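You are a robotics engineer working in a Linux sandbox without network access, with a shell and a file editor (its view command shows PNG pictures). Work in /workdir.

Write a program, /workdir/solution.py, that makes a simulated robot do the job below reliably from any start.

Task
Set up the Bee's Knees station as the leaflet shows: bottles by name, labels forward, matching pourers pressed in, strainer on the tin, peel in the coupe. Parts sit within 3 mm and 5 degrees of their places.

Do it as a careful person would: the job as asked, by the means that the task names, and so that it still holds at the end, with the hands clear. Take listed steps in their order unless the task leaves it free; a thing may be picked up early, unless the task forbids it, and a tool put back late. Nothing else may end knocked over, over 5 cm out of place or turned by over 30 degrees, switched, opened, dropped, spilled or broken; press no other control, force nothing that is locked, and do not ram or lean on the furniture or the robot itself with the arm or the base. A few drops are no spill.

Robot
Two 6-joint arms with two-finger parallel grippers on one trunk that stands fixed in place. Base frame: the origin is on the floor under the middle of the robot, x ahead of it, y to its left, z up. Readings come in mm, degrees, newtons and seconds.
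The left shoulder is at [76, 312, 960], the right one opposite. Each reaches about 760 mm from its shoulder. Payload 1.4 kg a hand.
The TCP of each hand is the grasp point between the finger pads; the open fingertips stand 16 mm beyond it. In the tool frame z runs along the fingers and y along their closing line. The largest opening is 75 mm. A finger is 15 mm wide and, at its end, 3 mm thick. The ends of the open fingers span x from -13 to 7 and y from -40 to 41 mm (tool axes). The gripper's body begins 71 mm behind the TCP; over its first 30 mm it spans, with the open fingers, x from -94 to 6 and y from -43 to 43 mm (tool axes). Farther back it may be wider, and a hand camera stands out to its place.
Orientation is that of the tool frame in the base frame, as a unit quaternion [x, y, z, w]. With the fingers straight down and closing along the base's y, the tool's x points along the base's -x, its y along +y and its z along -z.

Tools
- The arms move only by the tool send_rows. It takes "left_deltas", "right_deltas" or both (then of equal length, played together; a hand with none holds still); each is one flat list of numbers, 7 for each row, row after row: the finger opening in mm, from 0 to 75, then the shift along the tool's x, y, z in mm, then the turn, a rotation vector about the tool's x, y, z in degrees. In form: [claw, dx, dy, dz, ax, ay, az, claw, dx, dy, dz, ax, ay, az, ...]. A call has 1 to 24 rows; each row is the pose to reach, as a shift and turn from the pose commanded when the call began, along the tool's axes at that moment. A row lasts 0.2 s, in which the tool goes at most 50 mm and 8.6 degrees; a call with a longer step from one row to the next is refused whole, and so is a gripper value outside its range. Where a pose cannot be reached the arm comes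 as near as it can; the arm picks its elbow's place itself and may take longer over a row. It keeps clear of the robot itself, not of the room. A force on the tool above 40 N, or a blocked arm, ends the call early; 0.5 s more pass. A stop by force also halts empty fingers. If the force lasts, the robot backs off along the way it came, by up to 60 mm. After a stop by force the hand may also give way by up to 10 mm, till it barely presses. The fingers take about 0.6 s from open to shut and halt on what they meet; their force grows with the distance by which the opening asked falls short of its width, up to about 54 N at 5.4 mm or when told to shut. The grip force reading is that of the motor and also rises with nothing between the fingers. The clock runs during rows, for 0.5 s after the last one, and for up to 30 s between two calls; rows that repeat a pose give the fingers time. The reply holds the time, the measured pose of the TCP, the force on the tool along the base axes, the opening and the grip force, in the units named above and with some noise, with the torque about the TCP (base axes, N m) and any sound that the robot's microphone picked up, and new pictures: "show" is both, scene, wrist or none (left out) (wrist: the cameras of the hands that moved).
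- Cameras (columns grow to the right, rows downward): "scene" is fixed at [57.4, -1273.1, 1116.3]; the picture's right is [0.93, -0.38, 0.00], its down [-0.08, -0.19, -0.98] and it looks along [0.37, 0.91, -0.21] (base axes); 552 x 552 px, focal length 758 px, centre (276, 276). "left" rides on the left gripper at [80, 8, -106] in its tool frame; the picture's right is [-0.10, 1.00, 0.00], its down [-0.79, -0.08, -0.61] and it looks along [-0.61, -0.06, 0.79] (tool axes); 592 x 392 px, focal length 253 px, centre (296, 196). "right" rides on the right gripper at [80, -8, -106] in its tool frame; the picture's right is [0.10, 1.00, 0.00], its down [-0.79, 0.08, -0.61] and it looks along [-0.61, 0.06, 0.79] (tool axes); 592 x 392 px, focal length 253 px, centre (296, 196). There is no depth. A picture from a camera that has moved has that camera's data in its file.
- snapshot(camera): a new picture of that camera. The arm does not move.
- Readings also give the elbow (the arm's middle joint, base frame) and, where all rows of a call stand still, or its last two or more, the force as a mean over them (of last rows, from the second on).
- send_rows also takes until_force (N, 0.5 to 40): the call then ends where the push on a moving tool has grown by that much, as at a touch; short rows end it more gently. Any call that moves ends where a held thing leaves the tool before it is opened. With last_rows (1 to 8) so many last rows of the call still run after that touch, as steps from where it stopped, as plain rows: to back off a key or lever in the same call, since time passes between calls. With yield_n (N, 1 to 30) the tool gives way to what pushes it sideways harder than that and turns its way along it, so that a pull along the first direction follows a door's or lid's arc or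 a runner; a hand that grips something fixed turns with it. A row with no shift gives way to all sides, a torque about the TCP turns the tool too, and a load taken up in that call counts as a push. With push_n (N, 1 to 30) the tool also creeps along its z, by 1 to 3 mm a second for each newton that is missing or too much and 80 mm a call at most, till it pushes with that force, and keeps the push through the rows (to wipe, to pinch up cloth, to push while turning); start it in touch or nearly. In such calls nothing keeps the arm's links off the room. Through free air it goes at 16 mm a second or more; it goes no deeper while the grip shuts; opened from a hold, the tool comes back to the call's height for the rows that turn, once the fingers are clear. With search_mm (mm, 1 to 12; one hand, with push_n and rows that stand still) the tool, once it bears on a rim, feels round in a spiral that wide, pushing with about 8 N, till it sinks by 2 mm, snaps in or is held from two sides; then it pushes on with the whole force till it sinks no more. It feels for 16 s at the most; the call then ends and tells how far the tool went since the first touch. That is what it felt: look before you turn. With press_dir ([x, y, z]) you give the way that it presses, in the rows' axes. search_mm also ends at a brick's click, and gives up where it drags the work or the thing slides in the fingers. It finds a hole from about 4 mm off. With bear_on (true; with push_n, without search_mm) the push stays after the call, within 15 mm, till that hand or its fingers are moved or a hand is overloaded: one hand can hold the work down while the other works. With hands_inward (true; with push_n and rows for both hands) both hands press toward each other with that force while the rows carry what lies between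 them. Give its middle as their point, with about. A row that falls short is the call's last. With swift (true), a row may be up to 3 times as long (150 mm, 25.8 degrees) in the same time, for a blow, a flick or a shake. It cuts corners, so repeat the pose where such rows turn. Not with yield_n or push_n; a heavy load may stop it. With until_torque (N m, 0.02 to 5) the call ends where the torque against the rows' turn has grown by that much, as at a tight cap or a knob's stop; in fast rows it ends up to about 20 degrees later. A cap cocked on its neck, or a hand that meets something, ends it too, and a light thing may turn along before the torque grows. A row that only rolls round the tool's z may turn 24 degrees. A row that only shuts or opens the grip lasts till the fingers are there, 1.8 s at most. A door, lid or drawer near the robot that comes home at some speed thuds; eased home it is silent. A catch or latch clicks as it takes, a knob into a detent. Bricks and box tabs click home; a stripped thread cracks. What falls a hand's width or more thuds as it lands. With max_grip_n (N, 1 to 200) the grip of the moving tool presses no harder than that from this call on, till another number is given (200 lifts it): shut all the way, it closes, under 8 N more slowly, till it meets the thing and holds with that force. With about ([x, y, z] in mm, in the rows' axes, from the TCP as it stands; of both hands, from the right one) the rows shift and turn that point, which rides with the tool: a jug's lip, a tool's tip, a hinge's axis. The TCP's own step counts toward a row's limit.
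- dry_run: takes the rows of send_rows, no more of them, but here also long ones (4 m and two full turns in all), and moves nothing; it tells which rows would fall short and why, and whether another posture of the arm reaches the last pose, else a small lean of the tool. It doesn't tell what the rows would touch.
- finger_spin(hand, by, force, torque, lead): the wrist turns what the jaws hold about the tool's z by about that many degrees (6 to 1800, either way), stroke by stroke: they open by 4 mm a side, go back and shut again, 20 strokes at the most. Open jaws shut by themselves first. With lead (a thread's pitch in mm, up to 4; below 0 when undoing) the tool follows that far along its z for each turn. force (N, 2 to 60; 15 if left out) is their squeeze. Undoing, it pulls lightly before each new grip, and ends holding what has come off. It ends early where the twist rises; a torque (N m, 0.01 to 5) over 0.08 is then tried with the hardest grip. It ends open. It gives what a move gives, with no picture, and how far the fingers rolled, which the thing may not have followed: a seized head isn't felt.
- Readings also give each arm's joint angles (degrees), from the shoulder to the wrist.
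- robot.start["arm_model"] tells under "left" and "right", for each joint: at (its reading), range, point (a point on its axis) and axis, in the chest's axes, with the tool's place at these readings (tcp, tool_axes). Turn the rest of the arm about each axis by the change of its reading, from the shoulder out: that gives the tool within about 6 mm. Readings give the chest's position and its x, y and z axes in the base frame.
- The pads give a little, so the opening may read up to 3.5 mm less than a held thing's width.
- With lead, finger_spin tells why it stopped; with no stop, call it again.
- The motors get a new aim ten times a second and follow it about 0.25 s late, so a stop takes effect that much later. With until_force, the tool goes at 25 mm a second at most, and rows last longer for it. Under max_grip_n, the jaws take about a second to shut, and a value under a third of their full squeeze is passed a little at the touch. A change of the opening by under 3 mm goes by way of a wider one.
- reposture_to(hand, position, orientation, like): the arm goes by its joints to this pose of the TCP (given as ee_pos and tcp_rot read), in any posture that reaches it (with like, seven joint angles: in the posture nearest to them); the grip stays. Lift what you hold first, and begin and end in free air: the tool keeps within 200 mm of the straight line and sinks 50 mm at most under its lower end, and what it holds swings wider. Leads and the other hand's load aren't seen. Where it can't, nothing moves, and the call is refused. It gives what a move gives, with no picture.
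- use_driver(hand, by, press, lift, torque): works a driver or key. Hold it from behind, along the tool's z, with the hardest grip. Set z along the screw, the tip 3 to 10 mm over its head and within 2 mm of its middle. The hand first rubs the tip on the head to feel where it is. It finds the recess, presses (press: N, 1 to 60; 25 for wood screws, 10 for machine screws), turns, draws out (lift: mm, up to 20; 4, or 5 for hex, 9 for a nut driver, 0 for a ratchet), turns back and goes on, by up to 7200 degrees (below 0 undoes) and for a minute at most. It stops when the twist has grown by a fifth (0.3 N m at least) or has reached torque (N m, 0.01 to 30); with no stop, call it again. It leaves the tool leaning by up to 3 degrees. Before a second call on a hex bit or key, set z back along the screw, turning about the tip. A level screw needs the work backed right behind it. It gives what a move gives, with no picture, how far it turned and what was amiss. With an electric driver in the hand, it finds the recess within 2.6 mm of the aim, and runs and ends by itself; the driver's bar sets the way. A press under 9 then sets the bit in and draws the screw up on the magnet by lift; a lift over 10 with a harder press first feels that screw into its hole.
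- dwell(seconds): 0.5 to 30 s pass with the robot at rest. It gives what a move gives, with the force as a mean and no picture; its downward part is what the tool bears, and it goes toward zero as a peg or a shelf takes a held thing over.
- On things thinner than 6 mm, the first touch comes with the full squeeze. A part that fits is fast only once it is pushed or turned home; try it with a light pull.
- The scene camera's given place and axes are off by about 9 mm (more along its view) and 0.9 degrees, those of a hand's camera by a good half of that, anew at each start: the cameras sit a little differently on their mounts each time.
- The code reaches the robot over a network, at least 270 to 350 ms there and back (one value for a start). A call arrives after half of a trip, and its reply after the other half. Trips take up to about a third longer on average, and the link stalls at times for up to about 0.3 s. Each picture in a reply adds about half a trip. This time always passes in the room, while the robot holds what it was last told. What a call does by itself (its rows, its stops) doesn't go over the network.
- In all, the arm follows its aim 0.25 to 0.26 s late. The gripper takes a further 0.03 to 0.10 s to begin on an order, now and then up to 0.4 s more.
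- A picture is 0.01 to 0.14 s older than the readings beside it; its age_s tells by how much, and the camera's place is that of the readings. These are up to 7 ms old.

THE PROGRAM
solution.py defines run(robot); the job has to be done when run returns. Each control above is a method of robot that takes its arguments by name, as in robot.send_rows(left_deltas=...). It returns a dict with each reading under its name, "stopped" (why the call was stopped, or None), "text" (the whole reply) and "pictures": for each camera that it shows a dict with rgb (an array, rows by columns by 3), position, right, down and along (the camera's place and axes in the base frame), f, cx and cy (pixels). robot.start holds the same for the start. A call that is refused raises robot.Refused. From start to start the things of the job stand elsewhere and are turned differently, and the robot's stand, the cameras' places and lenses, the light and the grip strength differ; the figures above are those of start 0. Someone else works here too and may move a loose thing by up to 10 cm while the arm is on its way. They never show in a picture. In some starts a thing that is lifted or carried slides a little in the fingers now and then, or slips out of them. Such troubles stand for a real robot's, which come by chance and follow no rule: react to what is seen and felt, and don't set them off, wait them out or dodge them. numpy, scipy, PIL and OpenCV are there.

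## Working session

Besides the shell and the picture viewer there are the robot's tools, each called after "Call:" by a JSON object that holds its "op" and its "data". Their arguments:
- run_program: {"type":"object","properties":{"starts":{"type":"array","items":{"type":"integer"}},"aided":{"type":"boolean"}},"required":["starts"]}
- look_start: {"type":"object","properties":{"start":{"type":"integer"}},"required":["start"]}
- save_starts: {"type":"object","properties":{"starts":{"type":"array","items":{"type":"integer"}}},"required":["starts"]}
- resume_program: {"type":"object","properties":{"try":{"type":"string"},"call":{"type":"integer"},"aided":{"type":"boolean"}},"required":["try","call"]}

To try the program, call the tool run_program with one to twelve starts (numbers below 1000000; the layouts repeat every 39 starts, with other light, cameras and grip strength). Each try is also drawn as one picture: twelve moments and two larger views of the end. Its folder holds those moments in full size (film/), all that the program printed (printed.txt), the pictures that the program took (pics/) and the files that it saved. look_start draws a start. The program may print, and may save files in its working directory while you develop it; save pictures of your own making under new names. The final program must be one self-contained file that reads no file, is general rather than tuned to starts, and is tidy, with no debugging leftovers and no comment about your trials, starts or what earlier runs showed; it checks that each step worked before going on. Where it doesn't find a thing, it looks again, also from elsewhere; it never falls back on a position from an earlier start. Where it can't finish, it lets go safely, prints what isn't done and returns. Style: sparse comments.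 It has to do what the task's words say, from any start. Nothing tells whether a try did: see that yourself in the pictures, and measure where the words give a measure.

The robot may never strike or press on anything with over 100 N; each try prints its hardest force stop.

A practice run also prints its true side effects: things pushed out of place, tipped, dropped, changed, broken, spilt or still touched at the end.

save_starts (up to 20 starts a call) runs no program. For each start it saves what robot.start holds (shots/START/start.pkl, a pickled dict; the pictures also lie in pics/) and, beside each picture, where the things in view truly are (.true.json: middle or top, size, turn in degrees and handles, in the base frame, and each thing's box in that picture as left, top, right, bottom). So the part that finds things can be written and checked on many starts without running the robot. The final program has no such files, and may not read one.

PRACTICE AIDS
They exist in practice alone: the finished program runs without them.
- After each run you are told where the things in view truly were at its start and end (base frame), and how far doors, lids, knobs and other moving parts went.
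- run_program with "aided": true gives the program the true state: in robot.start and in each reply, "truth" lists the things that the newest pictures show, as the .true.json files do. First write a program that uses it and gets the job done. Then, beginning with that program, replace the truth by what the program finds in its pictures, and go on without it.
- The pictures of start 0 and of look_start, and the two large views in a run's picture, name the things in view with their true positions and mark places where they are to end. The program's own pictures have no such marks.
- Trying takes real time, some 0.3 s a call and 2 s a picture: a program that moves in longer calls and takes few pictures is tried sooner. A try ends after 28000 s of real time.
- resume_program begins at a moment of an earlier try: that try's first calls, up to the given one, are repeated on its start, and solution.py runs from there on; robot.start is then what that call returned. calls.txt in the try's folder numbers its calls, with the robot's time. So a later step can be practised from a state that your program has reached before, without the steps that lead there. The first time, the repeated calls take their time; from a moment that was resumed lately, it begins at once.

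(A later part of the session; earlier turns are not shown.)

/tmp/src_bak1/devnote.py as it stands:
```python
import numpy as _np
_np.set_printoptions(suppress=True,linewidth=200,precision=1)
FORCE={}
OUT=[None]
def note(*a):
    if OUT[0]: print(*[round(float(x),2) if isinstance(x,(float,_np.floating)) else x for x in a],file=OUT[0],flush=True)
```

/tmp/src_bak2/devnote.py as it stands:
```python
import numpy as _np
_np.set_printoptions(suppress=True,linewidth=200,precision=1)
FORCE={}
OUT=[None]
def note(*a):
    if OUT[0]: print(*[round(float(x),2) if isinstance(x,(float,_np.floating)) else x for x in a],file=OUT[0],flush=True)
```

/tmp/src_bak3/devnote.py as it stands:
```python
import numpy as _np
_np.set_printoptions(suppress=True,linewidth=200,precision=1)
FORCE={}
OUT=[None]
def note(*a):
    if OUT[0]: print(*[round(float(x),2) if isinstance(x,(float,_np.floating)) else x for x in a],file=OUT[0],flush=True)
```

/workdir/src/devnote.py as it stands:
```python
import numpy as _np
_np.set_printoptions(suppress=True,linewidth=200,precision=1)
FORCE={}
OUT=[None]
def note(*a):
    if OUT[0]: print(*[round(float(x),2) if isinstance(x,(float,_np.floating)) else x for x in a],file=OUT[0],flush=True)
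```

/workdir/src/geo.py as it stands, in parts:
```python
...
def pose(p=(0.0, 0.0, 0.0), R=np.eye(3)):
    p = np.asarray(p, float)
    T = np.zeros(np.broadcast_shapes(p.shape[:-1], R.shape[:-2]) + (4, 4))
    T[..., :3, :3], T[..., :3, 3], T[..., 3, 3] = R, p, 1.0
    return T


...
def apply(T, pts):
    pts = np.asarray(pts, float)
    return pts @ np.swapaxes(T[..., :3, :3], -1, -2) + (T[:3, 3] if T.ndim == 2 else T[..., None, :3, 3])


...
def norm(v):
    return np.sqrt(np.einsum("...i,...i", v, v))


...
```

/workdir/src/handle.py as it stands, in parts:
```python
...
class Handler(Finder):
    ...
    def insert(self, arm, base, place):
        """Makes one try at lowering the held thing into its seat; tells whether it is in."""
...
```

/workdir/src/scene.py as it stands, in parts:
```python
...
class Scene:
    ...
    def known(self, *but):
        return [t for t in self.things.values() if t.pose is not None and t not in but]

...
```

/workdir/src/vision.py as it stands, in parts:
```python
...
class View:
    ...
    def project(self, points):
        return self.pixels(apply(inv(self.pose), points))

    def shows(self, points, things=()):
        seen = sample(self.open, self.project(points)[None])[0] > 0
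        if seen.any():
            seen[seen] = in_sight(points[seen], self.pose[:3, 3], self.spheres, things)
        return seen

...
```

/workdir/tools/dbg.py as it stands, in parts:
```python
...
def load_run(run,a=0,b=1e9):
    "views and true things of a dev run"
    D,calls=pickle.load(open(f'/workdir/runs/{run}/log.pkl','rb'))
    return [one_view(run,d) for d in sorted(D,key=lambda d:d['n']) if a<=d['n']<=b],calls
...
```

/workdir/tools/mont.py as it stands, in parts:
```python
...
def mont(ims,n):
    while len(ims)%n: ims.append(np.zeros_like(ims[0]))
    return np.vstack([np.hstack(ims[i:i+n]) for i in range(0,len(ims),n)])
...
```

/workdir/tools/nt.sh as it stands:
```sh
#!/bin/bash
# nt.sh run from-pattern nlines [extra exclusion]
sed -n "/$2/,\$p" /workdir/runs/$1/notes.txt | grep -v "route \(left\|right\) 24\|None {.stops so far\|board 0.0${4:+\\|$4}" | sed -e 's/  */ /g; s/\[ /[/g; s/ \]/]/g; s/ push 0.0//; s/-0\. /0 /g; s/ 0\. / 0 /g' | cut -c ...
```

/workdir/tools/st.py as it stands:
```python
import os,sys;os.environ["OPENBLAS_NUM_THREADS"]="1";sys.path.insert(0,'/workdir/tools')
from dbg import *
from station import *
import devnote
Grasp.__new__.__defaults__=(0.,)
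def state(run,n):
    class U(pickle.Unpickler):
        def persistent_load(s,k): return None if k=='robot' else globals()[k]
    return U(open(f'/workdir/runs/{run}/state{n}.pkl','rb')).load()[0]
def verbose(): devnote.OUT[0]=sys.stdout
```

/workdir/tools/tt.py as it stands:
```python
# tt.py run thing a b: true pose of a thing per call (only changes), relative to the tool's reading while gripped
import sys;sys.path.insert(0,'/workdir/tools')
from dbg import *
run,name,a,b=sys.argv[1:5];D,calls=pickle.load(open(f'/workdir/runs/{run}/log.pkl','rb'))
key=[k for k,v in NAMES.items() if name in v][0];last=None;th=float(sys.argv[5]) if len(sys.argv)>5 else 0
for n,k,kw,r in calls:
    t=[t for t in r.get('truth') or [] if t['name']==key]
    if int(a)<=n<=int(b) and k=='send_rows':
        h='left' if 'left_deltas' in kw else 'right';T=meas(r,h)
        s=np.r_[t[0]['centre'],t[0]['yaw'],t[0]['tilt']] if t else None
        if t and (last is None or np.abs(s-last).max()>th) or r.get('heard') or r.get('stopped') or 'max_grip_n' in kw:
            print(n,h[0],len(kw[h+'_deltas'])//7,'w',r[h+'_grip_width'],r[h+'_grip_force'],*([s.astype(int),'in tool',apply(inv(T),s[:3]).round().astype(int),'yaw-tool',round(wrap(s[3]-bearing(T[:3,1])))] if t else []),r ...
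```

```bash
cd /workdir && cat tools/vw.py | head -30; sed -n 1,36p tools/dbg.py | cut -c1-200; grep -a "search" runs/032_start2/notes.txt | sed 's/  */ /g' | cut -c1-110 | head -24
```

```text
# vw.py run thing|- scale n...   (scale 0: crop round the thing)
import sys;sys.path.insert(0,'/workdir/tools')
from dbg import *
run,name,k=sys.argv[1],sys.argv[2],float(sys.argv[3]);V,calls=load_run(run);ims=[]
for a in sys.argv[4:]:
    n,*m=map(int,a.split(':'));v=[v for v in V if v.n>=n][0];e=[u for u in V if u.n>=(m or [n])[0]][0].est
    items=[(shape_of(t),e[t]) for w in name.split(',') for t in e if w in t]
    ims.append(draw(v,items,k=k,text=str(v.n)) if k else draw(v,items,box='auto',size=400,text=str(v.n)))
cv2.imwrite('/workdir/v/a.png',mont(ims,min(len(ims),2 if k>.8 else 3 if k else 4)))
import sys,pickle,time
sys.path.insert(0,'/workdir/src');sys.path.insert(0,'/workdir/tools')
from body import *
from mont import mont
np.set_printoptions(suppress=True,linewidth=200,precision=2)
def meas(r,h): return pose(r[h+'_ee_pos'],Rot.from_quat(r[h+'_tcp_rot']).as_matrix())
def draw(view,items,k=1,box=None,size=None,gam=.75,flip=True,things=(),mask=False,text=None):
    "items: (shape,T)"
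    if box=='auto':
        s,T=items[0];uv=view.project(apply(T,np.stack(grid(*zip(*s.bounds)),1)));c=(uv.min(0)+uv.max(0))/2;h=min((uv.max(0)-uv.min(0)).max()/2+3,260)
        box=(c[0]-h,c[1]-h);k=size/2/h;W=H=size
    else: box=(0,0);W,H=int(592*k),int(392*k)
    M=np.array([[k,0,-k*box[0]],[0,k,-k*box[1]]],float)
    if flip: M=-M+[[0,0,W-1],[0,0,H-1]]
    src=(255*(view.rgb[:,:,::-1]/255.)**gam).astype(np.uint8)
    if mask: src[...,2][view.open==0]|=64
    im=cv2.warpAffine(src,M,(W,H),flags=cv2.INTER_CUBIC)
    for s,T in items:
        t=Trace(view,s,T,np.zeros((6,6)),[o for o in things if o.shape is not s],4)
        if not len(t.weight): continue
        at,tr=t.match(np.zeros(6),.5)
        for u,w in zip(t.uv,tr/t.weight):
            p=np.int32(np.round(M@np.r_[u,1]))
            cv2.rectangle(im,tuple(p),tuple(p+(k>1.6)),(0,255,0) if w>.3 else (0,0,255),-1)
    if text: cv2.putText(im,text,(3,12),0,.4,(255,0,255),1)
    return im
def own_hulls(mount,w):
    f=FINGER_HULL+(0,w/2,0)
    return [apply(inv(mount),h) for h in (f,f*(1,-1,1),PALM_HULL)]
NOS=np.zeros((0,4))
NAMES={'station board':'board','gin service bottle':'gin bottle','lemon service bottle':'lemon bottle','honey service bottle':'honey bottle','gold shaking tin':'tin','gold strainer':'strainer','gold j
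def shape_of(n):
    if 'bottle' in n:
        b=Bottle(*dict(gin=((-0.35,0.14),(-0.03,-0.05)),lemon=((0.11,0.9),(-0.05,0.2)),honey=((0.41,0.25),(0.13,0.07)))[n.split()[0]]);b.faces[0]=5;return b
    if 'pourer' in n: return Pourer(*dict(green=(158,.4),yellow=(50,.7),orange=(16,.6))[n.split()[0]])
    return globals()[n.split()[-1].capitalize()]()
 search holder [ 514.3 -213.8 739.8] 84.29 0.18 q 0.86 0.81 158.02 240.0 4
 search tin [ 628.9 -361.4 740.2] -0.0 0.15 q 0.59 0.51 163.13 369.9 4
 search jigger [416.9 237.2 739. ] 0.0 0.27 q 0.59 0.48 98.54 177.4 4
 search strainer [ 524. -316. 741.2] -179.99 0.21 q 0.8 0.79 204.84 358.0 4
 search dish [ 504.2 -437.7 739.5] 0.0 0.04 q 0.88 0.86 102.62 160.0 4
 search coupe [429.5 326.5 740.5] 0.0 0.24 q 0.61 0.32 167.51 428.0 4
 search green pourer [ 509. -233.8 751.1] 62.79 34.53 q 0.22 0.16 65.05 362.0 4
 search yellow pourer [ 379.4 -218.5 739.2] 24.78 0.44 q 0.52 0.48 147.17 372.0 4
 search orange pourer [ 585.2 -220.4 745.6] -105.23 1.56 q 0.5 0.39 129.38 362.4 4
 search peel [ 502.6 -438.1 742.6] 92.1 0.82 q 0.41 0.38 84.9 282.5 4
 search gin bottle [520.9 387.5 739.9] -2.21 0.16 q 0.47 0.4 109.74 362.6 4
 search gin bottle [489.9 206.8 740.1] 7.82 0.36 q 0.5 0.47 117.52 344.6 4
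 search gin bottle [631.5 298.3 740.2] 7.94 0.37 q 0.38 0.35 103.43 380.4 4
 search green pourer [ 514.7 -213.9 745.1] -95.35 0.25 q 0.52 0.44 124.49 336.4 4
```

```bash
cd /workdir && cat > /tmp/d.py <<'EOF'
import sys;sys.path.insert(0,'/workdir/tools')
from st import *
run,n,name=sys.argv[1],int(sys.argv[2]),sys.argv[3]
st=state(run,n);t=st.things[name];V,calls=load_run(run);V=[v for v in V if v.n<=n]
p=apply(t.pose,[t.shape.spot]);ims=[]
for v in V:
    if v.shows(p,st.known(t))[0] and v.n>50:
        uv=v.project(p)[0].astype(int);c=v.rgb[max(uv[1]-25,0):uv[1]+25,max(uv[0]-25,0):uv[0]+25]
        hsv=cv2.cvtColor(v.image/255,cv2.COLOR_RGB2HSV)[uv[1]-3:uv[1]+4,uv[0]-3:uv[0]+4].reshape(-1,3);k=np.argsort(-hsv[:,1])[:12]
        print(v.n,round(norm(p[0]-v.pose[:3,3])),hsv[k].mean(0))
        im=cv2.resize(c[::-1,::-1,::-1],(200,200),interpolation=cv2.INTER_NEAREST);cv2.putText(im,str(v.n),(3,12),0,.4,(255,0,255),1);ims.append(im)
cv2.imwrite('/workdir/v/a.png',mont(ims[:18],6))
EOF
python /tmp/d.py 032_start1 220 peel
```

```text
64 470 [46.94  0.64  0.89]
67 323 [48.37  0.71  0.99]
70 519 [46.63  0.69  0.84]
76 480 [44.91  0.46  0.82]
82 530 [45.28  0.55  0.79]
85 472 [44.92  0.53  0.74]
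95 1122 [61.38  0.15  0.52]
104 1170 [46.06  0.16  0.51]
107 1154 [59.94  0.15  0.51]
120 408 [47.7   0.75  0.86]
123 454 [49.23  0.62  0.98]
127 641 [41.66  0.33  0.64]
130 665 [43.75  0.45  0.71]
136 505 [44.99  0.52  0.75]
139 407 [46.46  0.67  0.75]
143 1101 [74.23  0.16  0.54]
153 947 [45.1   0.27  0.53]
159 1039 [46.62  0.18  0.48]
162 1079 [61.12  0.15  0.55]
167 511 [46.6   0.7   0.84]
170 437 [47.39  0.67  0.87]
176 566 [43.6   0.44  0.73]
179 511 [44.29  0.46  0.71]
182 659 [42.34  0.37  0.75]
189 413 [46.92  0.69  0.84]
192 419 [47.46  0.68  0.96]
206 1012 [45.25  0.18  0.51]
220 1112 [46.12  0.19  0.51]
```

View /workdir/v/a.png

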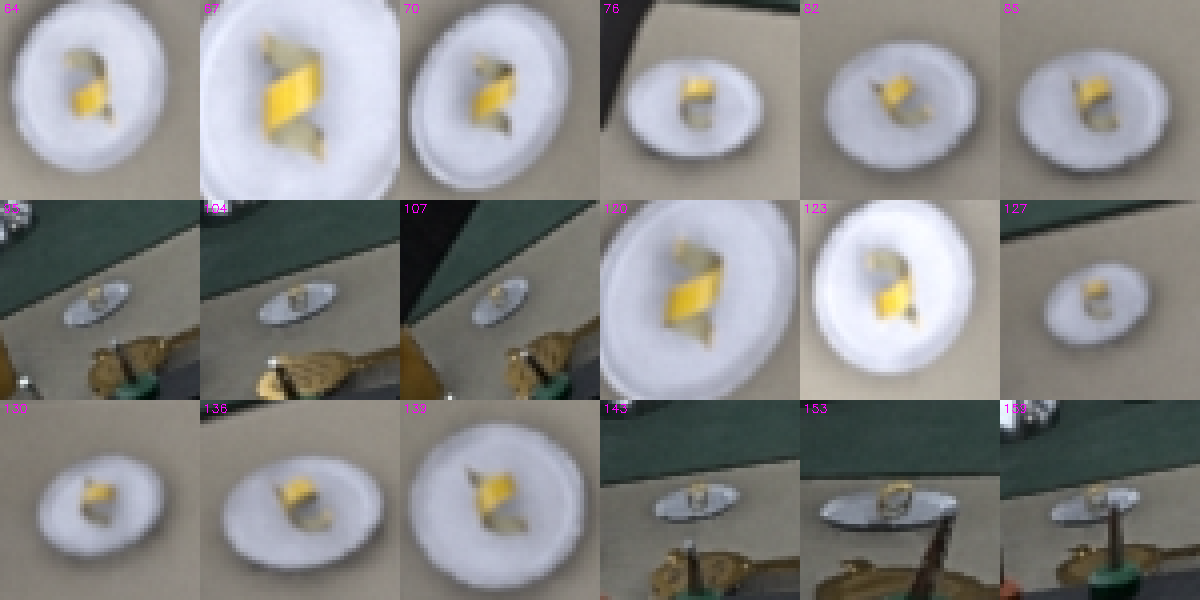

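```bash
cd /workdir && bash tools/nt.sh 032_start15 'CHECKPOINT 960' 34 'step\|pin \|doubt\|look' | cut -c1-130; echo ....; bash tools/nt.sh 032_start15 'CHECKPOINT 632' 32 'pin \|doubt\|look' | cut -c1-150;  python tools/tt.py 032_start15 'orange pourer' 632 700 0.5 | cut -c1-120
```

```text
CHECKPOINT 960 strainer
 refit strainer 270.0 0.7 0.65 [-0.9 0.7 1.3 0 0.2 -0.] far 1.0
 refit strainer 270.0 0.71 0.66 [-0.1 0 0.1 0 0 -0.] far 1.0
 in place? strainer [-5.9 456.4 116.9 0 0 -102.3]
DOUBT peel 4.78
 refit peel 208.5 0.01 0.0 [0.2 1.4 1. -0.7 -1.3 1.1] far 1.04
REFIND the peel is not where it was
 search peel [549.6 -310.6 737.8] -14.86 2.03 q 0.17 0.09 19.6 156.5 4
 search peel [515.5 -284.3 766.3] 127.05 1.32 q 0.1 0.01 19.42 286.5 4
 search peel [519.9 -328.8 782.4] 88.19 2.41 q 0.16 0.1 34.53 286.0 4
 search peel [545.7 -315.1 768.5] 4.42 1.57 q 0.07 0.06 16.88 284.5 4
 search peel [538.7 -333.1 792.5] 77.7 0.21 q 0.1 0.09 24.27 287.0 4
 search peel [538.4 -282.9 759.9] 87.35 1.32 q 0.11 0.01 18.85 274.5 4
 search peel [515.6 -284.3 766.3] 126.93 1.28 q 0.1 0.01 19.39 286.5 4
 search peel [537.3 -283.6 836.6] -1.94 0.26 q 0.09 0.08 19.39 263.5 4
 search peel [510.8 -301.5 844.5] 77.42 0.4 q 0.12 0.11 19.98 208.5 3
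 search peel [535.9 -315. 836.] 108.24 0.64 q 0.12 0.04 20.07 265.5 4
 search peel [521.6 -291.2 814.3] 111.83 2.76 q 0.19 0.07 27.8 222.5 4
 search peel [536.8 -347. 812.6] 116.67 0.85 q 0.08 0.02 15.97 283.0 4
 barred the right arm has no free way [-9.3 3.7 83. 68.9 2.1 99.6]
 route right 9 4
 route right 20 4
 search peel [525.6 -294.4 746.2] 105.22 0.34 q 0.09 0.0 11.67 211.0 4
 search peel [454.1 -424. 743.9] 140.49 0.07 q 0.45 0.43 90.58 275.0 4
 refound peel [-242.2 -92.1 3.8 -1. 0 88.7]
 refit peel 214.5 0.51 0.45 [-0.6 -0.5 0.9 0.2 -0.1 -1.] far 1.01
 refit peel 216.5 0.51 0.44 [0 0 0. 0 0 -0.] far 1.0
 plan strainer cost 8.9 2.74 6.17
MOVE strainer right [73.1 0 20.4] 160.0 to [468.2 104.8 859.4] -142.39
 refit strainer 57.0 0.85 0.8 [-3.2 -1. 1.8 0.1 -0.1 0.2] far 1.0
 refit strainer 54.0 0.82 0.76 [-0.6 -0.9 -0.5 0 0 -0.2] far 1.0
 gripped 18.4 17.0
 refit strainer 21.0 0.75 0.62 [0.1 0.1 -1. 0 0 0.1] far 1.0
 slid [0.8 -0.1 -0.1 0.1 0 0.3]
....
CHECKPOINT 632 orange pourer
 refit orange pourer 291.0 0.45 0.43 [-0.8 -0.4 3.2 3.4 2. 0.4] far 1.0
 spout [(104, 0), (104, 0), (78, 52), (76, 88), (75, 119), (74, 162), (76, -175), (78, -135), (80, -116), (83, -72), (84, -57), (86, -43)]
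 in place? orange pourer [-119.9 223.4 185.5 -90.7 1.5 -31.4]
 plan orange pourer cost 15.55 8.69 6.86
MOVE orange pourer right [-10.4 -6. 28.] 90.0 to [530.4 -103.9 901.4] -51.31
 refit orange pourer 86.2 0.38 0.36 [1.6 0.5 -1.9 0 0 -0.2] far 1.09
 step [627.1 -319.3 802.6] miss [1.5 3.4 -2.5 0.1 0.1 0.3] lag [0.2 0.3 -0.3 0.1 0 -0.1] [2.2, -1.7, 0.0]
 step [632.9 -317.4 785.7] miss [1.5 -1.6 -1.2 -0.2 -0.1 -0.2] lag [0.2 0.5 -0.6 0 -0.1 -0.1] [-7.6, 1.3, 2.3]
 refit orange pourer 99.6 0.42 0.38 [0.7 0.2 0.5 0 0.1 -0.2] far 1.01
 step [637.4 -315.9 774.9] miss [1. -0.5 -0.6 -0.2 -0.2 -0.3] lag [0.2 0.6 -0.5 -0.3 -0.3 -0.2] [-2.9, -0.1, 0.9]
 step [639.6 -315.2 768.3] miss [-0.7 -0.3 -0.5 -0.1 0.1 0.] lag [0.2 0.6 -0.4 -0.3 -0.3 -0.1] [5.8, -1.4, -1.9]
 step [641.2 -314.7 763.6] miss [-1.7 0.6 -5.1 0.1 0.7 0.] lag [0.2 0.9 -0.5 -0.1 -0.3 -0.1] [2.9, -0.7, 0.0]
 step [641.2 -314.7 763.6] miss [-1.6 0.6 -3.8 0.1 0.4 -0.] lag [0.2 1.1 -0.5 -0.1 -0.4 -0.2] [-3.6, -0.3, 3.2]
 step [641.2 -314.7 763.6] miss [-2.5 0.8 -4.4 0.1 0.5 0.] lag [0.2 1.2 -0.3 -0.1 -0.4 -0.2] [0.7, 0.2, 1.0]
 step [641.2 -314.7 763.6] miss [-2.4 0.7 -4.1 0.1 0.5 0.] lag [0.3 1.3 -0.1 -0.1 -0.4 -0.2] [-1.4, -0.4, 2.6]
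 step [641.2 -314.7 763.6] miss [-2.6 0.2 -3.5 -0.1 0.6 0.1] lag [0.3 1.4 0 0 -0.4 -0.1] [-9.7, 0.5, 5.1]
 step [641.2 -314.7 763.6] miss [-2.7 0.1 -3.8 -0.1 0.7 -0.] lag [0.3 1.4 0.1 0.2 -0.6 -0.] [-1.9, 0.7, 3.9]
 step [641.2 -314.7 763.6] miss [-2.8 0.3 -3.6 0 0.8 0.] lag [0.3 1.4 0.2 0.4 -0.6 0.] [-3.1, -2.1, 4.9]
TROUBLE the right hand is held up
 step [644.1 -315. 767.1] miss [-0.2 -0.3 -1.4 -0.1 0.1 0.] lag [0 0 0 0 0. 0.] [1.4, -0.4, -1.6]
 step [617.8 -323.2 842.3] miss [0.2 -1.8 2.2 0.1 -0.2 0.] lag [-0.1 -0.1 0 0 0.1 0.1] [2.2, -0.1, -1.2]
 refit orange pourer 282.0 0.05 0.05 [2.6 1.1 2.6 2.5 -7.2 1.] far 1.23
 FAR 0.07 0.05 [7.1 -3.3 3.7 2.7 -4.6 -0.8]
REFIND the orange pourer is not where it was
 search orange pourer [594.6 -299.6 752.] 179.31 87.04 q 0.42 0.34 127.02 388.8 4
 refound orange pourer [-45. -13.8 -1.9 -53.3 171.6 -5.9]
 refit orange pourer 271.2 0.39 0.31 [-0.1 -1. 2.7 2.4 -2.4 -0.1] far 1.01
 spout [(89, 0), (86, 13), (76, 62), (76, 89), (76, 119), (78, 152), (88, 175), (78, -133), (82, -117), (83, -87), (82, -59), (86, -20)]
 in place? orange pourer [-75.4 238.2 188.2 -7.9 -109.2 105.3]
 plan orange pourer cost 4.44 3.01 1.44
MOVE orange pourer right [9. 0 28.] 90.0 to [530.4 -103.9 901.4] -101.31
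633 r 8 w 0.0 16.3 [ 645 -324  756   20   90] in tool [ 219 -348  205] yaw-tool -117  
658 r 1 w 38.0 0.0 [ 646 -324  756   20   90] in tool [-15  -1   9] yaw-tool 2  
663 r 1 w 38.0 0.1 [ 647 -324  756   20   90] in tool [-14  -2   6] yaw-tool 2  
668 r 9 w 38.0 0.1 [ 606 -337  754   19   90] in tool [-14 -61  55] yaw-tool 1  
669 r 5 w 0.0 0.1 [ 601 -339  754 -167   89] in tool [  0 -45  83] yaw-tool -179  
```

```bash
cd /workdir; wc -l src/*.py; cat src/watch.py
```

```text
   160 src/arm.py
    96 src/body.py
    81 src/dev.py
     6 src/devnote.py
    43 src/explore1.py
    50 src/explore2.py
    72 src/explore3.py
    26 src/explore4.py
   227 src/find.py
   170 src/geo.py
   218 src/handle.py
    70 src/kin.py
   239 src/scene.py
   463 src/shapes.py
   194 src/station.py
   208 src/vision.py
   165 src/watch.py
     6 src/x_scan.py
     6 src/x_survey.py
    21 src/x_trunk.py
  2521 total
from scene import *
# ---------------------------------------------------------------- looking


class Watch(Scene):
    """Takes pictures with the hand cameras and places them by the board."""

    def __init__(self, robot, things):
        self.calibration = Calibration()
        super().__init__([Arm(robot, hand, self.calibration) for hand in SIDE], things)
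        self.board = self.things["board"]

    def go(self, arm, choices):
        """Takes an arm to the first of some postures that it can get to."""
        for _ in range(4):
            try:
                return arm.travel(self.route(arm, choices[0]))
            except Slip:
                raise
            except Trouble as trouble:
                note("  barred", trouble, choices[0])
                choices = [q for q in choices if np.abs(q - choices[0]).max() > 25] or choices
        raise Trouble(f"the {arm.hand} arm has no free way")

    def park(self, arm):
        q = np.array([50 * SIDE[arm.hand], -12, 88, 75, 0, 0])
        if np.abs(arm.q - q).max() > 3:
            self.go(arm, [q])

    def develop(self, arm, shot):
        """Makes a view of a picture, and gives with it the terms of the calibration."""
        T, H, S = self.calibration.camera(shot)
        finger = FINGER_HULL + (0, shot.width / 2, 0)
        own = [apply(inv(arm.mount()), hull) for hull in (finger, finger * (1, -1, 1), PALM_HULL)]
        return View(shot.picture, T, np.zeros((6, 6)), own, shot.spheres), H, S

    def on_board(self, thing):
        return (np.abs(apply(inv(self.board.pose), thing.pose[:3, 3])) < self.board.shape.half)[:2].all()

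    def follow_board(self):
        for thing in self.known(self.board, *(arm.held for arm in self.arms)):
            if self.on_board(thing):
                thing.pose = self.calibration.board() @ inv(self.board.pose) @ thing.pose
        self.board.pose = self.calibration.board()

    def register(self, arm, shot):
        """Places a picture by the board, where that is in it, and learns the arm's errors from it."""
        view, H, S = self.develop(arm, shot)
        fit = Fit(self.board.shape, self.board.pose, S, [view], self.known(self.board))
        miss = offset(self.board.pose, fit.pose)
        view.on_board = fit.seen > 40 and fit.quality > 0.35 and miss @ np.linalg.solve(S, miss) < 36
        note("  look", arm.hand, "board", fit.seen, fit.quality, np.sqrt(miss @ np.linalg.solve(S, miss)), miss)
        if view.on_board:
            self.calibration.learn(H, S, fit.pose, fit.cov)
            self.follow_board()
            view.pose, S = self.board.pose @ inv(fit.pose) @ view.pose, fit.cov
        L = lever(view.pose[:3, 3] - self.board.pose[:3, 3])
        view.cov = L @ S @ L.T
        self.audit(view)
        return view

    def audit(self, view):
        """Casts doubt on the things that a view does not show where they should be."""
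        shifts = RNG.normal(size=(150, 6)) * (2, 2, 1.5, 0, 0, 0)
        for thing in self.known(self.things["leaflet"], *(arm.held for arm in self.arms)):
            skin, others = apply(thing.pose, thing.shape.skin()[::2]), self.known(thing)
            if norm(thing.middle() - view.pose[:3, 3]) > 420 or view.shows(skin, others).mean() < 0.6:
                continue
            trace = Trace(view, thing.shape, thing.pose, spread(2, 2, 2, 0, 0, 0), others)
            if len(trace.weight) > 20:
                score = trace.agreement(shifts, 1.0).max() / trace.weight.sum()
                thing.doubt = max(thing.doubt + (0.2 - score) / 0.08, min(thing.doubt, 0.0))
                note("  doubt", thing.name, score, thing.doubt) if score < 0.2 else 0
                if thing.doubt > 1 and not self.on_board(thing):
                    self.keep_off(thing)

    def pin(self, view, thing):
        """Corrects the place of a view by a thing in it."""
        L = lever(thing.pose[:3, 3] - view.pose[:3, 3])
        S, view.cov = L @ view.cov @ L.T + spread(0.5, 0.5, 0.5, 0.1, 0.1, 0.1), np.zeros((6, 6))
        fit = Fit(thing.shape, thing.pose, S, [view], self.known(thing))
        note("  pin", thing.name, fit.seen, fit.quality, offset(thing.pose, fit.pose))
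        if fit.quality > 0.2:
            view.pose, S = thing.pose @ inv(fit.pose) @ view.pose, fit.cov
        L = lever(view.pose[:3, 3] - thing.pose[:3, 3])
        view.cov = L @ S @ L.T

    def look(self, arm):
        return self.register(arm, arm.snapshot(self.other(arm)))

    def look_at(self, arm, *wish, **details):
        arm.claw = 0.0
        self.go(arm, self.vantage(arm, *wish, **details))
        return arm.snapshot(self.other(arm))

    def find_board(self, arm):
        guesses = np.column_stack(grid(np.arange(250, 640, 55), np.arange(-275, 280, 55), TABLE))
        guesses = guesses[np.argsort(norm(guesses - (430, 0, TABLE)))]
        for x, y, tilt in ((360, 110, 10), (380, 20, 25), (290, 170, 4)):
            arm.claw = 0.0
            self.go(arm, [arm.solve(pose([x, y * SIDE[arm.hand], 1020], aim(-10 * SIDE[arm.hand], tilt)))[0]])
            shot = arm.snapshot(self.other(arm))
            view = self.develop(arm, shot)[0]
            for guess in pose(guesses, rot("z", -90)):
                fit = Fit(self.board.shape, guess, spread(20, 20, 12, 2.5, 2.5, 7), [view], self.known(self.board))
                if fit.seen > 90 and fit.quality > 0.45:
                    self.calibration.move_board(fit.pose)
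                    self.calibration.learn(*self.calibration.camera(shot)[1:], fit.pose, fit.cov + spread(2, 2, 2, 0.3, 0.3, 0.3))
                    self.follow_board()
                    self.front = self.board.pose[0, 3] + 200
                    return
        raise Trouble("the board is not to be seen")

    def find_fingers(self, arm, pictures):
        """Learns the camera's mount from the outline of the shut fingers."""
        part = self.calibration.part[arm.hand]
        T, H = inv(arm.mount()), np.zeros((6, len(self.calibration.x)))
        H[:, part.start:part.start + 6] = -lever(T[:3, 3])
        S = H @ self.calibration.P @ H.T + spread(0.2, 0.2, 0.2, 0.2, 0.2, 0.2)
        fit = Fit(ShutFingers(), T, S, [View(p, np.eye(4), np.zeros((6, 6)), [], np.zeros((0, 4))) for p in pictures])
        note("  fingers", fit.quality, offset(T, fit.pose))
        if fit.quality > 0.3:
            self.calibration.learn(H, S, nudge(self.calibration.board(), offset(T, fit.pose)), fit.cov)

    def calibrate(self):
        """Looks at the board with each wrist turned in many ways."""
        corners, shots = np.column_stack(grid((-110, 0, 110), (-70, 0, 70), Board.TOP)), {}
        for arm in self.arms:
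            self.park(self.other(arm))
            if self.board.pose is None:
                self.find_board(arm)
            shots[arm], postures = [], [arm.q]

            def dislike(toward, q):
                return 2 * np.maximum(0.7 - toward[:, 2], 0) - distance.cdist(q, postures).min(1) / 70

            while len(shots[arm]) < 7:
                if len(postures) > 14:
                    raise Trouble(f"the {arm.hand} arm could not be calibrated")
                shot = self.look_at(arm, apply(self.board.pose, corners), 260, dislike, [self.board])
                postures.append(arm.q)
                if self.register(arm, shot).on_board:
                    shots[arm].append(shot)
        # A second pass starts from errors that are nearly right, where the filter's linear terms hold.
        self.calibration.forget()
        for arm in self.arms:
            self.find_fingers(arm, [shot.picture for shot in shots[arm]])
            for shot in shots[arm]:
                self.register(arm, shot)
        self.calibration.anchor()
        return [self.register(arm, shot) for arm in self.arms for shot in shots[arm]]

    def scan(self, arm, cells, count):
        """Views that between them show each of some points from several sides."""
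        self.park(self.other(arm))
        views, need = [], np.ones(len(cells))
        for _ in range(count):
            used = unit(np.array([view.pose[:3, 3] for view in views] + [(0, 0, 0)]) - need @ cells / need.sum())

            def dislike(toward, q):
                return -3 * np.minimum(toward[:, 2], 0.8) - distance.cdist(toward, used).min(1).clip(0, 0.5)

            views.append(self.register(arm, self.look_at(arm, cells, 230, dislike, worth=4 * need / need.sum())))
            need[views[-1].shows(cells, self.known()) & (norm(cells - views[-1].pose[:3, 3]) < 500)] *= 0.5
        return views
```

```bash
cd /workdir; cat src/find.py
```

```text
from watch import *
# ---------------------------------------------------------------- finding things

CELL = 2.5


def outline_votes(views, corner, size, z):
    """Edges that the views see in a level plane, as complex numbers of twice their normal's angle."""
    votes, count = 0.0, 2.0
    for view in views:
        image, seen = (view.from_above(a, corner - CELL / 4, CELL / 2, 2 * size, z) for a in (view.image, view.open))
        gx, gy = (cv2.Sobel(image, -1, k, 1 - k, scale=1 / 8) for k in (0, 1))
        xx, yy, xy = (cv2.transform(a * b, np.ones((1, 3))) for a, b in ((gx, gx), (gy, gy), (gx, gy)))
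        votes += cv2.resize(np.dstack([xx - yy, 2 * xy]) * (seen / (xx + yy + 50))[..., None], size[::-1])
        count += seen[::2, ::2]
    return cv2.GaussianBlur(votes, (0, 0), 0.6) @ (1, 1j) / np.sqrt(count)


def peaks(score, count):
    tops = np.argwhere((score == ndimage.maximum_filter(score, 9)) & (score > 0))
    return [tuple(top) for top in tops[np.argsort(-score[tuple(tops.T)])[:count]]]


def outline_guesses(shape, views, corner, size, level):
    P, _, out = shape.outline
    votes = np.fft.fft2(outline_votes(views, corner, size, level + P[0, 2]))
    yaws = np.arange(0, shape.period, 6) if np.ptp(norm(P)) > 1 else [0]
    scores = []
    for yaw in yaws:
        stamp, cells = np.zeros(votes.shape, complex), np.int32(np.round(P @ rot("z", yaw).T / CELL))
        np.add.at(stamp, (cells[:, 0], cells[:, 1]), np.exp(2j * (bearing(out) + yaw) * RAD))
        scores.append(np.fft.ifft2(votes * np.fft.fft2(stamp).conj()).real)
    best = np.argmax(scores, 0)
    return [pose([*corner + CELL * np.array(at), level], rot("z", yaws[best[at]])) for at in peaks(np.max(scores, 0), 40)]


def colour_guesses(shape, views, corner, size, level):
    (wanted, full), blur, zs, score = shape.colour, shape.half[1] / 3, level + np.arange(12, 45, 5), 0.0
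    for view in views:
        hue, saturation, value = cv2.split(cv2.cvtColor(view.image / 255, cv2.COLOR_RGB2HSV))
        like = np.exp(-((hue - wanted) * full ** 2 / 4.5) ** 4) * (saturation > 0.62 * full) * (value > 0.12)
        blob = (cv2.GaussianBlur(like, (0, 0), blur) - cv2.blur(like, (int(16 * blur),) * 2) - 0.12) * view.open
        score += np.dstack([view.from_above(blob, corner, CELL, size, z) for z in zs])
    return [pose(np.r_[corner + (CELL * i, CELL * j), zs[k]] - shape.spot) for i, j, k in peaks(score - 0.2, 40)]


def tint(view, T, patch, ground, things):
    """The colour of a patch against that of another, as log ratios of red to green and of green to blue."""
    logs = []
    for points in (apply(T, patch), apply(T, ground)):
        seen = view.shows(points, things)
        if seen.mean() < 0.6:
            return None
        logs.append(np.log(np.median(view.colours(points[seen]), 0) + 5))
    return np.diff(logs[1] - logs[0])


def tumbled(n):
    """Turns that tip a thing evenly every way, as far as onto its side."""
    k, spin = grid(np.arange(n), np.arange(0, 360, 90))
    return rot("z", k * 137.5) @ rot("y", np.arccos(0.97 - 1.2 * k / n) / RAD) @ rot("z", spin)


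class Finder(Watch):
    """Finds the things with the hand cameras and keeps track of them."""
    SURE, DOUBT = 0.31, 0.18

    def best_views(self, thing, T, views, count=4):
        skin, others = apply(T, thing.shape.skin()[::2]), self.known(thing)
        worth = np.array([v.shows(skin, others).mean() ** 2 / norm(v.pose[:3, 3] - skin.mean(0)) for v in views])
        return [views[i] for i in np.argsort(-worth)[:count] if worth[i] > 0.2 * worth.max()]

    def vacant(self, thing, T):
        core = apply(T, [thing.shape.middle, (0, 0, 6)] if thing.shape.outline else [thing.shape.spot])
        return self.over_table(core).all() and self.gaps(core, 0.0, self.known(thing), TABLE).min() > 2

    def trials(self, thing, guess, views):
        """Fits from a guess, for the ways in which the thing may be turned there."""
        shape, others = thing.shape, self.known(thing)
        if shape.outline:
            turn = 0 if shape.round else 12 if isinstance(shape, Bottle) else 4
            for yaw in (0, 30, 60) if isinstance(shape, Bottle) else (0,):
                yield Fit(shape, guess @ pose(R=rot("z", yaw)), spread(3, 3, 0.7, 0.3, 0.3, turn), views, others)
            return
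        spot, shifts = pose(shape.spot), RNG.normal(size=(150, 6)) * (2, 2, 3, 0, 0, 0)
        ways = [(rot("z", np.arange(0, shape.period, 30)), (1.5, 1.5, 15), 2)]
        ways += [(tumbled(70), (12, 12, 12), 6)] if isinstance(shape, Pourer) else []
        for turns, sigmas, count in ways:
            poses = guess @ spot @ pose(R=turns) @ inv(spot)
            traces = ([Trace(view, shape, T, np.zeros((6, 6)), (), 14) for view in views[:3]] for T in poses)
            scores = [np.max(sum(t.agreement(shifts, 1.5) for t in group if len(t.weight))) for group in traces]
            for T in poses[np.argsort(scores)[::-1][:count]]:
                L = lever(T[:3, 3] - apply(T, shape.spot))
                cov = L @ spread(2.5, 2.5, 4, *sigmas) @ L.T
                fit = Fit(shape, Fit(shape, T, cov, views, others).pose, cov, views, others)
                yield fit
                if fit.quality > 0.42 and fit.completeness() > 0.2:
                    return

    def close_views(self, arm, thing, T):
        """Views of a thing at T from different sides."""
        points, views = apply(T, thing.shape.skin()[::2]), []

        def dislike(toward, q):
            used = unit(np.array([view.pose[:3, 3] for view in views] + [-1e4 * UP]) - points.mean(0))
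            return 1.5 * np.maximum((1 - toward[:, 2]) / (1 - thing.shape.steep), 1) - distance.cdist(toward, used).min(1).clip(0, 0.9)

        for _ in range(3):
            views.append(self.register(arm, self.look_at(arm, points, 170, dislike, [thing])))
        return views

    def nearest_arm(self, point):
        arm = self.arms[int(point[1] < 0)]
        self.park(self.other(arm))
        return arm

    def search(self, thing, views, centre, reach, level=TABLE, count=1):
        """Fits of a thing that stands at a level within reach of a centre. Doubtful ones get a closer look."""
        area = centre[:2] - reach, np.int32(np.multiply(reach, 2 / CELL))
        guesses = (outline_guesses if thing.shape.outline else colour_guesses)(thing.shape, views, *area, level)
        fits = []
        for guess in [T for T in guesses if self.vacant(thing, T)][:count + 4]:
            if len(fits) == count or any(norm(offset(guess, f.pose)[:3]) < 45 for f in fits):
                continue
            for again in (False, True):
                fit = max(self.trials(thing, guess, self.best_views(thing, guess, views)), key=lambda f: f.evidence)
                note("  search", thing.name, fit.pose[:3, 3], yaw_of(fit.pose), lean_of(fit.pose), "q", fit.quality, fit.completeness(), fit.evidence, fit.seen, len(fit.traces))
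                if fit.quality > self.SURE and fit.completeness() > self.DOUBT and len(fit.traces) > 2:
                    fits.append(fit)
                    break
                if again or fit.quality + fit.completeness() < 2.2 * self.DOUBT:
                    break
                views += self.close_views(self.nearest_arm(guess[:3, 3]), thing, fit.pose)
        return fits

    def find_leaflet(self, views):
        leaflet = self.things["leaflet"]
        guesses = self.board.pose @ pose(np.column_stack(grid(np.arange(-120, 121, 60), 230, 0)))
        fits = [Fit(leaflet.shape, T, spread(15, 25, 0.5, 0.2, 0.2, 4), views, [self.board]) for T in guesses]
        fit = max(fits, key=lambda f: f.evidence)
        note("  leaflet", [(round(f.evidence), round(f.quality, 2)) for f in fits])
        if fit.quality < 0.4:
            raise Trouble("the leaflet is not to be seen")
        leaflet.pose = fit.pose

    def read_label(self, thing, views):
        """Weighs which face of a bottle bears its label, and turns the bottle's frame to suit."""
        shape, others = thing.shape, self.known(thing)
        band, paper = (np.column_stack(grid(np.arange(-14, 15, 4), -shape.FACE, z)) for z in ((59, 62, 66, 70), (34, 40, 46, 52)))
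        for k, view in itertools.product(range(4), views):
            T = thing.pose @ TURNS[9 * k]
            if unit(apply(inv(T), view.pose[:3, 3]) - band.mean(0))[1] < -0.25:
                seen = tint(view, T, band, paper, others)
                if seen is not None:
                    shape.faces[k] += np.clip((norm(seen) - norm(seen - shape.ink)) / norm(shape.ink) * 2 + 0.4, -1, 2)
        k = shape.faces.argmax()
        thing.pose, shape.faces = thing.pose @ TURNS[9 * k], np.roll(shape.faces, -k).clip(-3, 4)

    def seek_label(self, arm, thing):
        """Looks at more faces of a bottle till the label is seen or only one face is left for it."""
        for _ in range(4):
            faces = thing.shape.faces
            normals = -(thing.pose @ TURNS[::9])[faces > -1.5, :3, 1]
            note("  faces", faces)
            if faces[0] > 2 or len(normals) < 2:
                return
            shot = self.look_at(arm, apply(thing.pose, ring(26, 52)[0]), 200,
                                lambda toward, q: -6 * (toward @ normals.T).clip(0.2, 0.6).sum(1), [thing])
            self.read_label(thing, [self.register(arm, shot)])

    def name_bottles(self, bottles, fits, views):
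        liquid, table = np.vstack([ring(8, z, 8)[0] for z in (10, 25, 40)]), ring(55, 0)[0]
        misfit = np.zeros((len(fits), len(bottles)))
        for row, fit in zip(misfit, fits):
            tints = [t for t in (tint(trace.view, fit.pose, liquid, table, self.known()) for trace in fit.traces) if t is not None]
            row += [norm(np.mean(tints, 0) - b.shape.liquid) if tints else 0.1 for b in bottles]
        note("  bottles", misfit.round(2).tolist())
        for i, j in zip(*linear_sum_assignment(misfit)):
            bottles[j].pose = fits[i].pose
        for bottle in bottles:
            if bottle.pose is not None:
                self.read_label(bottle, views)

    def find(self, things, views, *where):
        bottles = [t for t in things if isinstance(t.shape, Bottle)]
        for thing in things:
            if thing not in bottles:
                thing.pose = next((fit.pose for fit in self.search(thing, views, *where)), None)
        if bottles:
            for bottle in bottles:
                bottle.shape.faces[:] = 0
            self.name_bottles(bottles, self.search(bottles[0], views, *where, count=len(bottles)), views)

    def missing(self):
        return [thing for thing in self.things.values() if thing.pose is None]

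    def survey(self):
        """Looks over the table on both sides of the board till nothing is missing."""
        views, frame = [], self.things["leaflet"].pose
        for _ in range(3):
            for arm in self.arms[::-1]:
                cells = grid(-np.arange(150, 460, 60) * SIDE[arm.hand], np.arange(-360, 61, 60), (10, 150))
                cells = apply(frame, np.column_stack(cells))
                views = views[-20:] + self.scan(arm, cells[self.gaps(cells, 0.0, self.known(), 0.0) > 15], 7)
            self.find(self.missing(), views, apply(frame, (0, -170, 0)), (320, 600))
            if not self.missing():
                self.floor = TABLE
                return
        raise Trouble(f"the {self.missing()[0].name} is not to be found")

    def refind(self, thing, levels):
        """Looks for a thing round the place where it was, then all over the table."""
        before, centre = thing.pose, thing.middle()
        self.keep_off(thing)
        cells = np.column_stack(grid(*np.arange(-105, 106, 42) + centre[:2, None], TABLE + thing.shape.half[2] * np.array([0.5, 2])))
        views = self.scan(self.nearest_arm(centre), cells[self.gaps(cells, 0.0, self.known(), 0.0) > 0], 6)
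        try:
            thing.pose = None
            for level in levels:
                if thing.pose is None:
                    self.find([thing], views, centre, (190, 190), level)
            if thing.pose is None:
                self.survey()
        finally:
            if thing.pose is None:
                thing.pose = before
        note("  refound", thing.name, offset(before, thing.pose))
```

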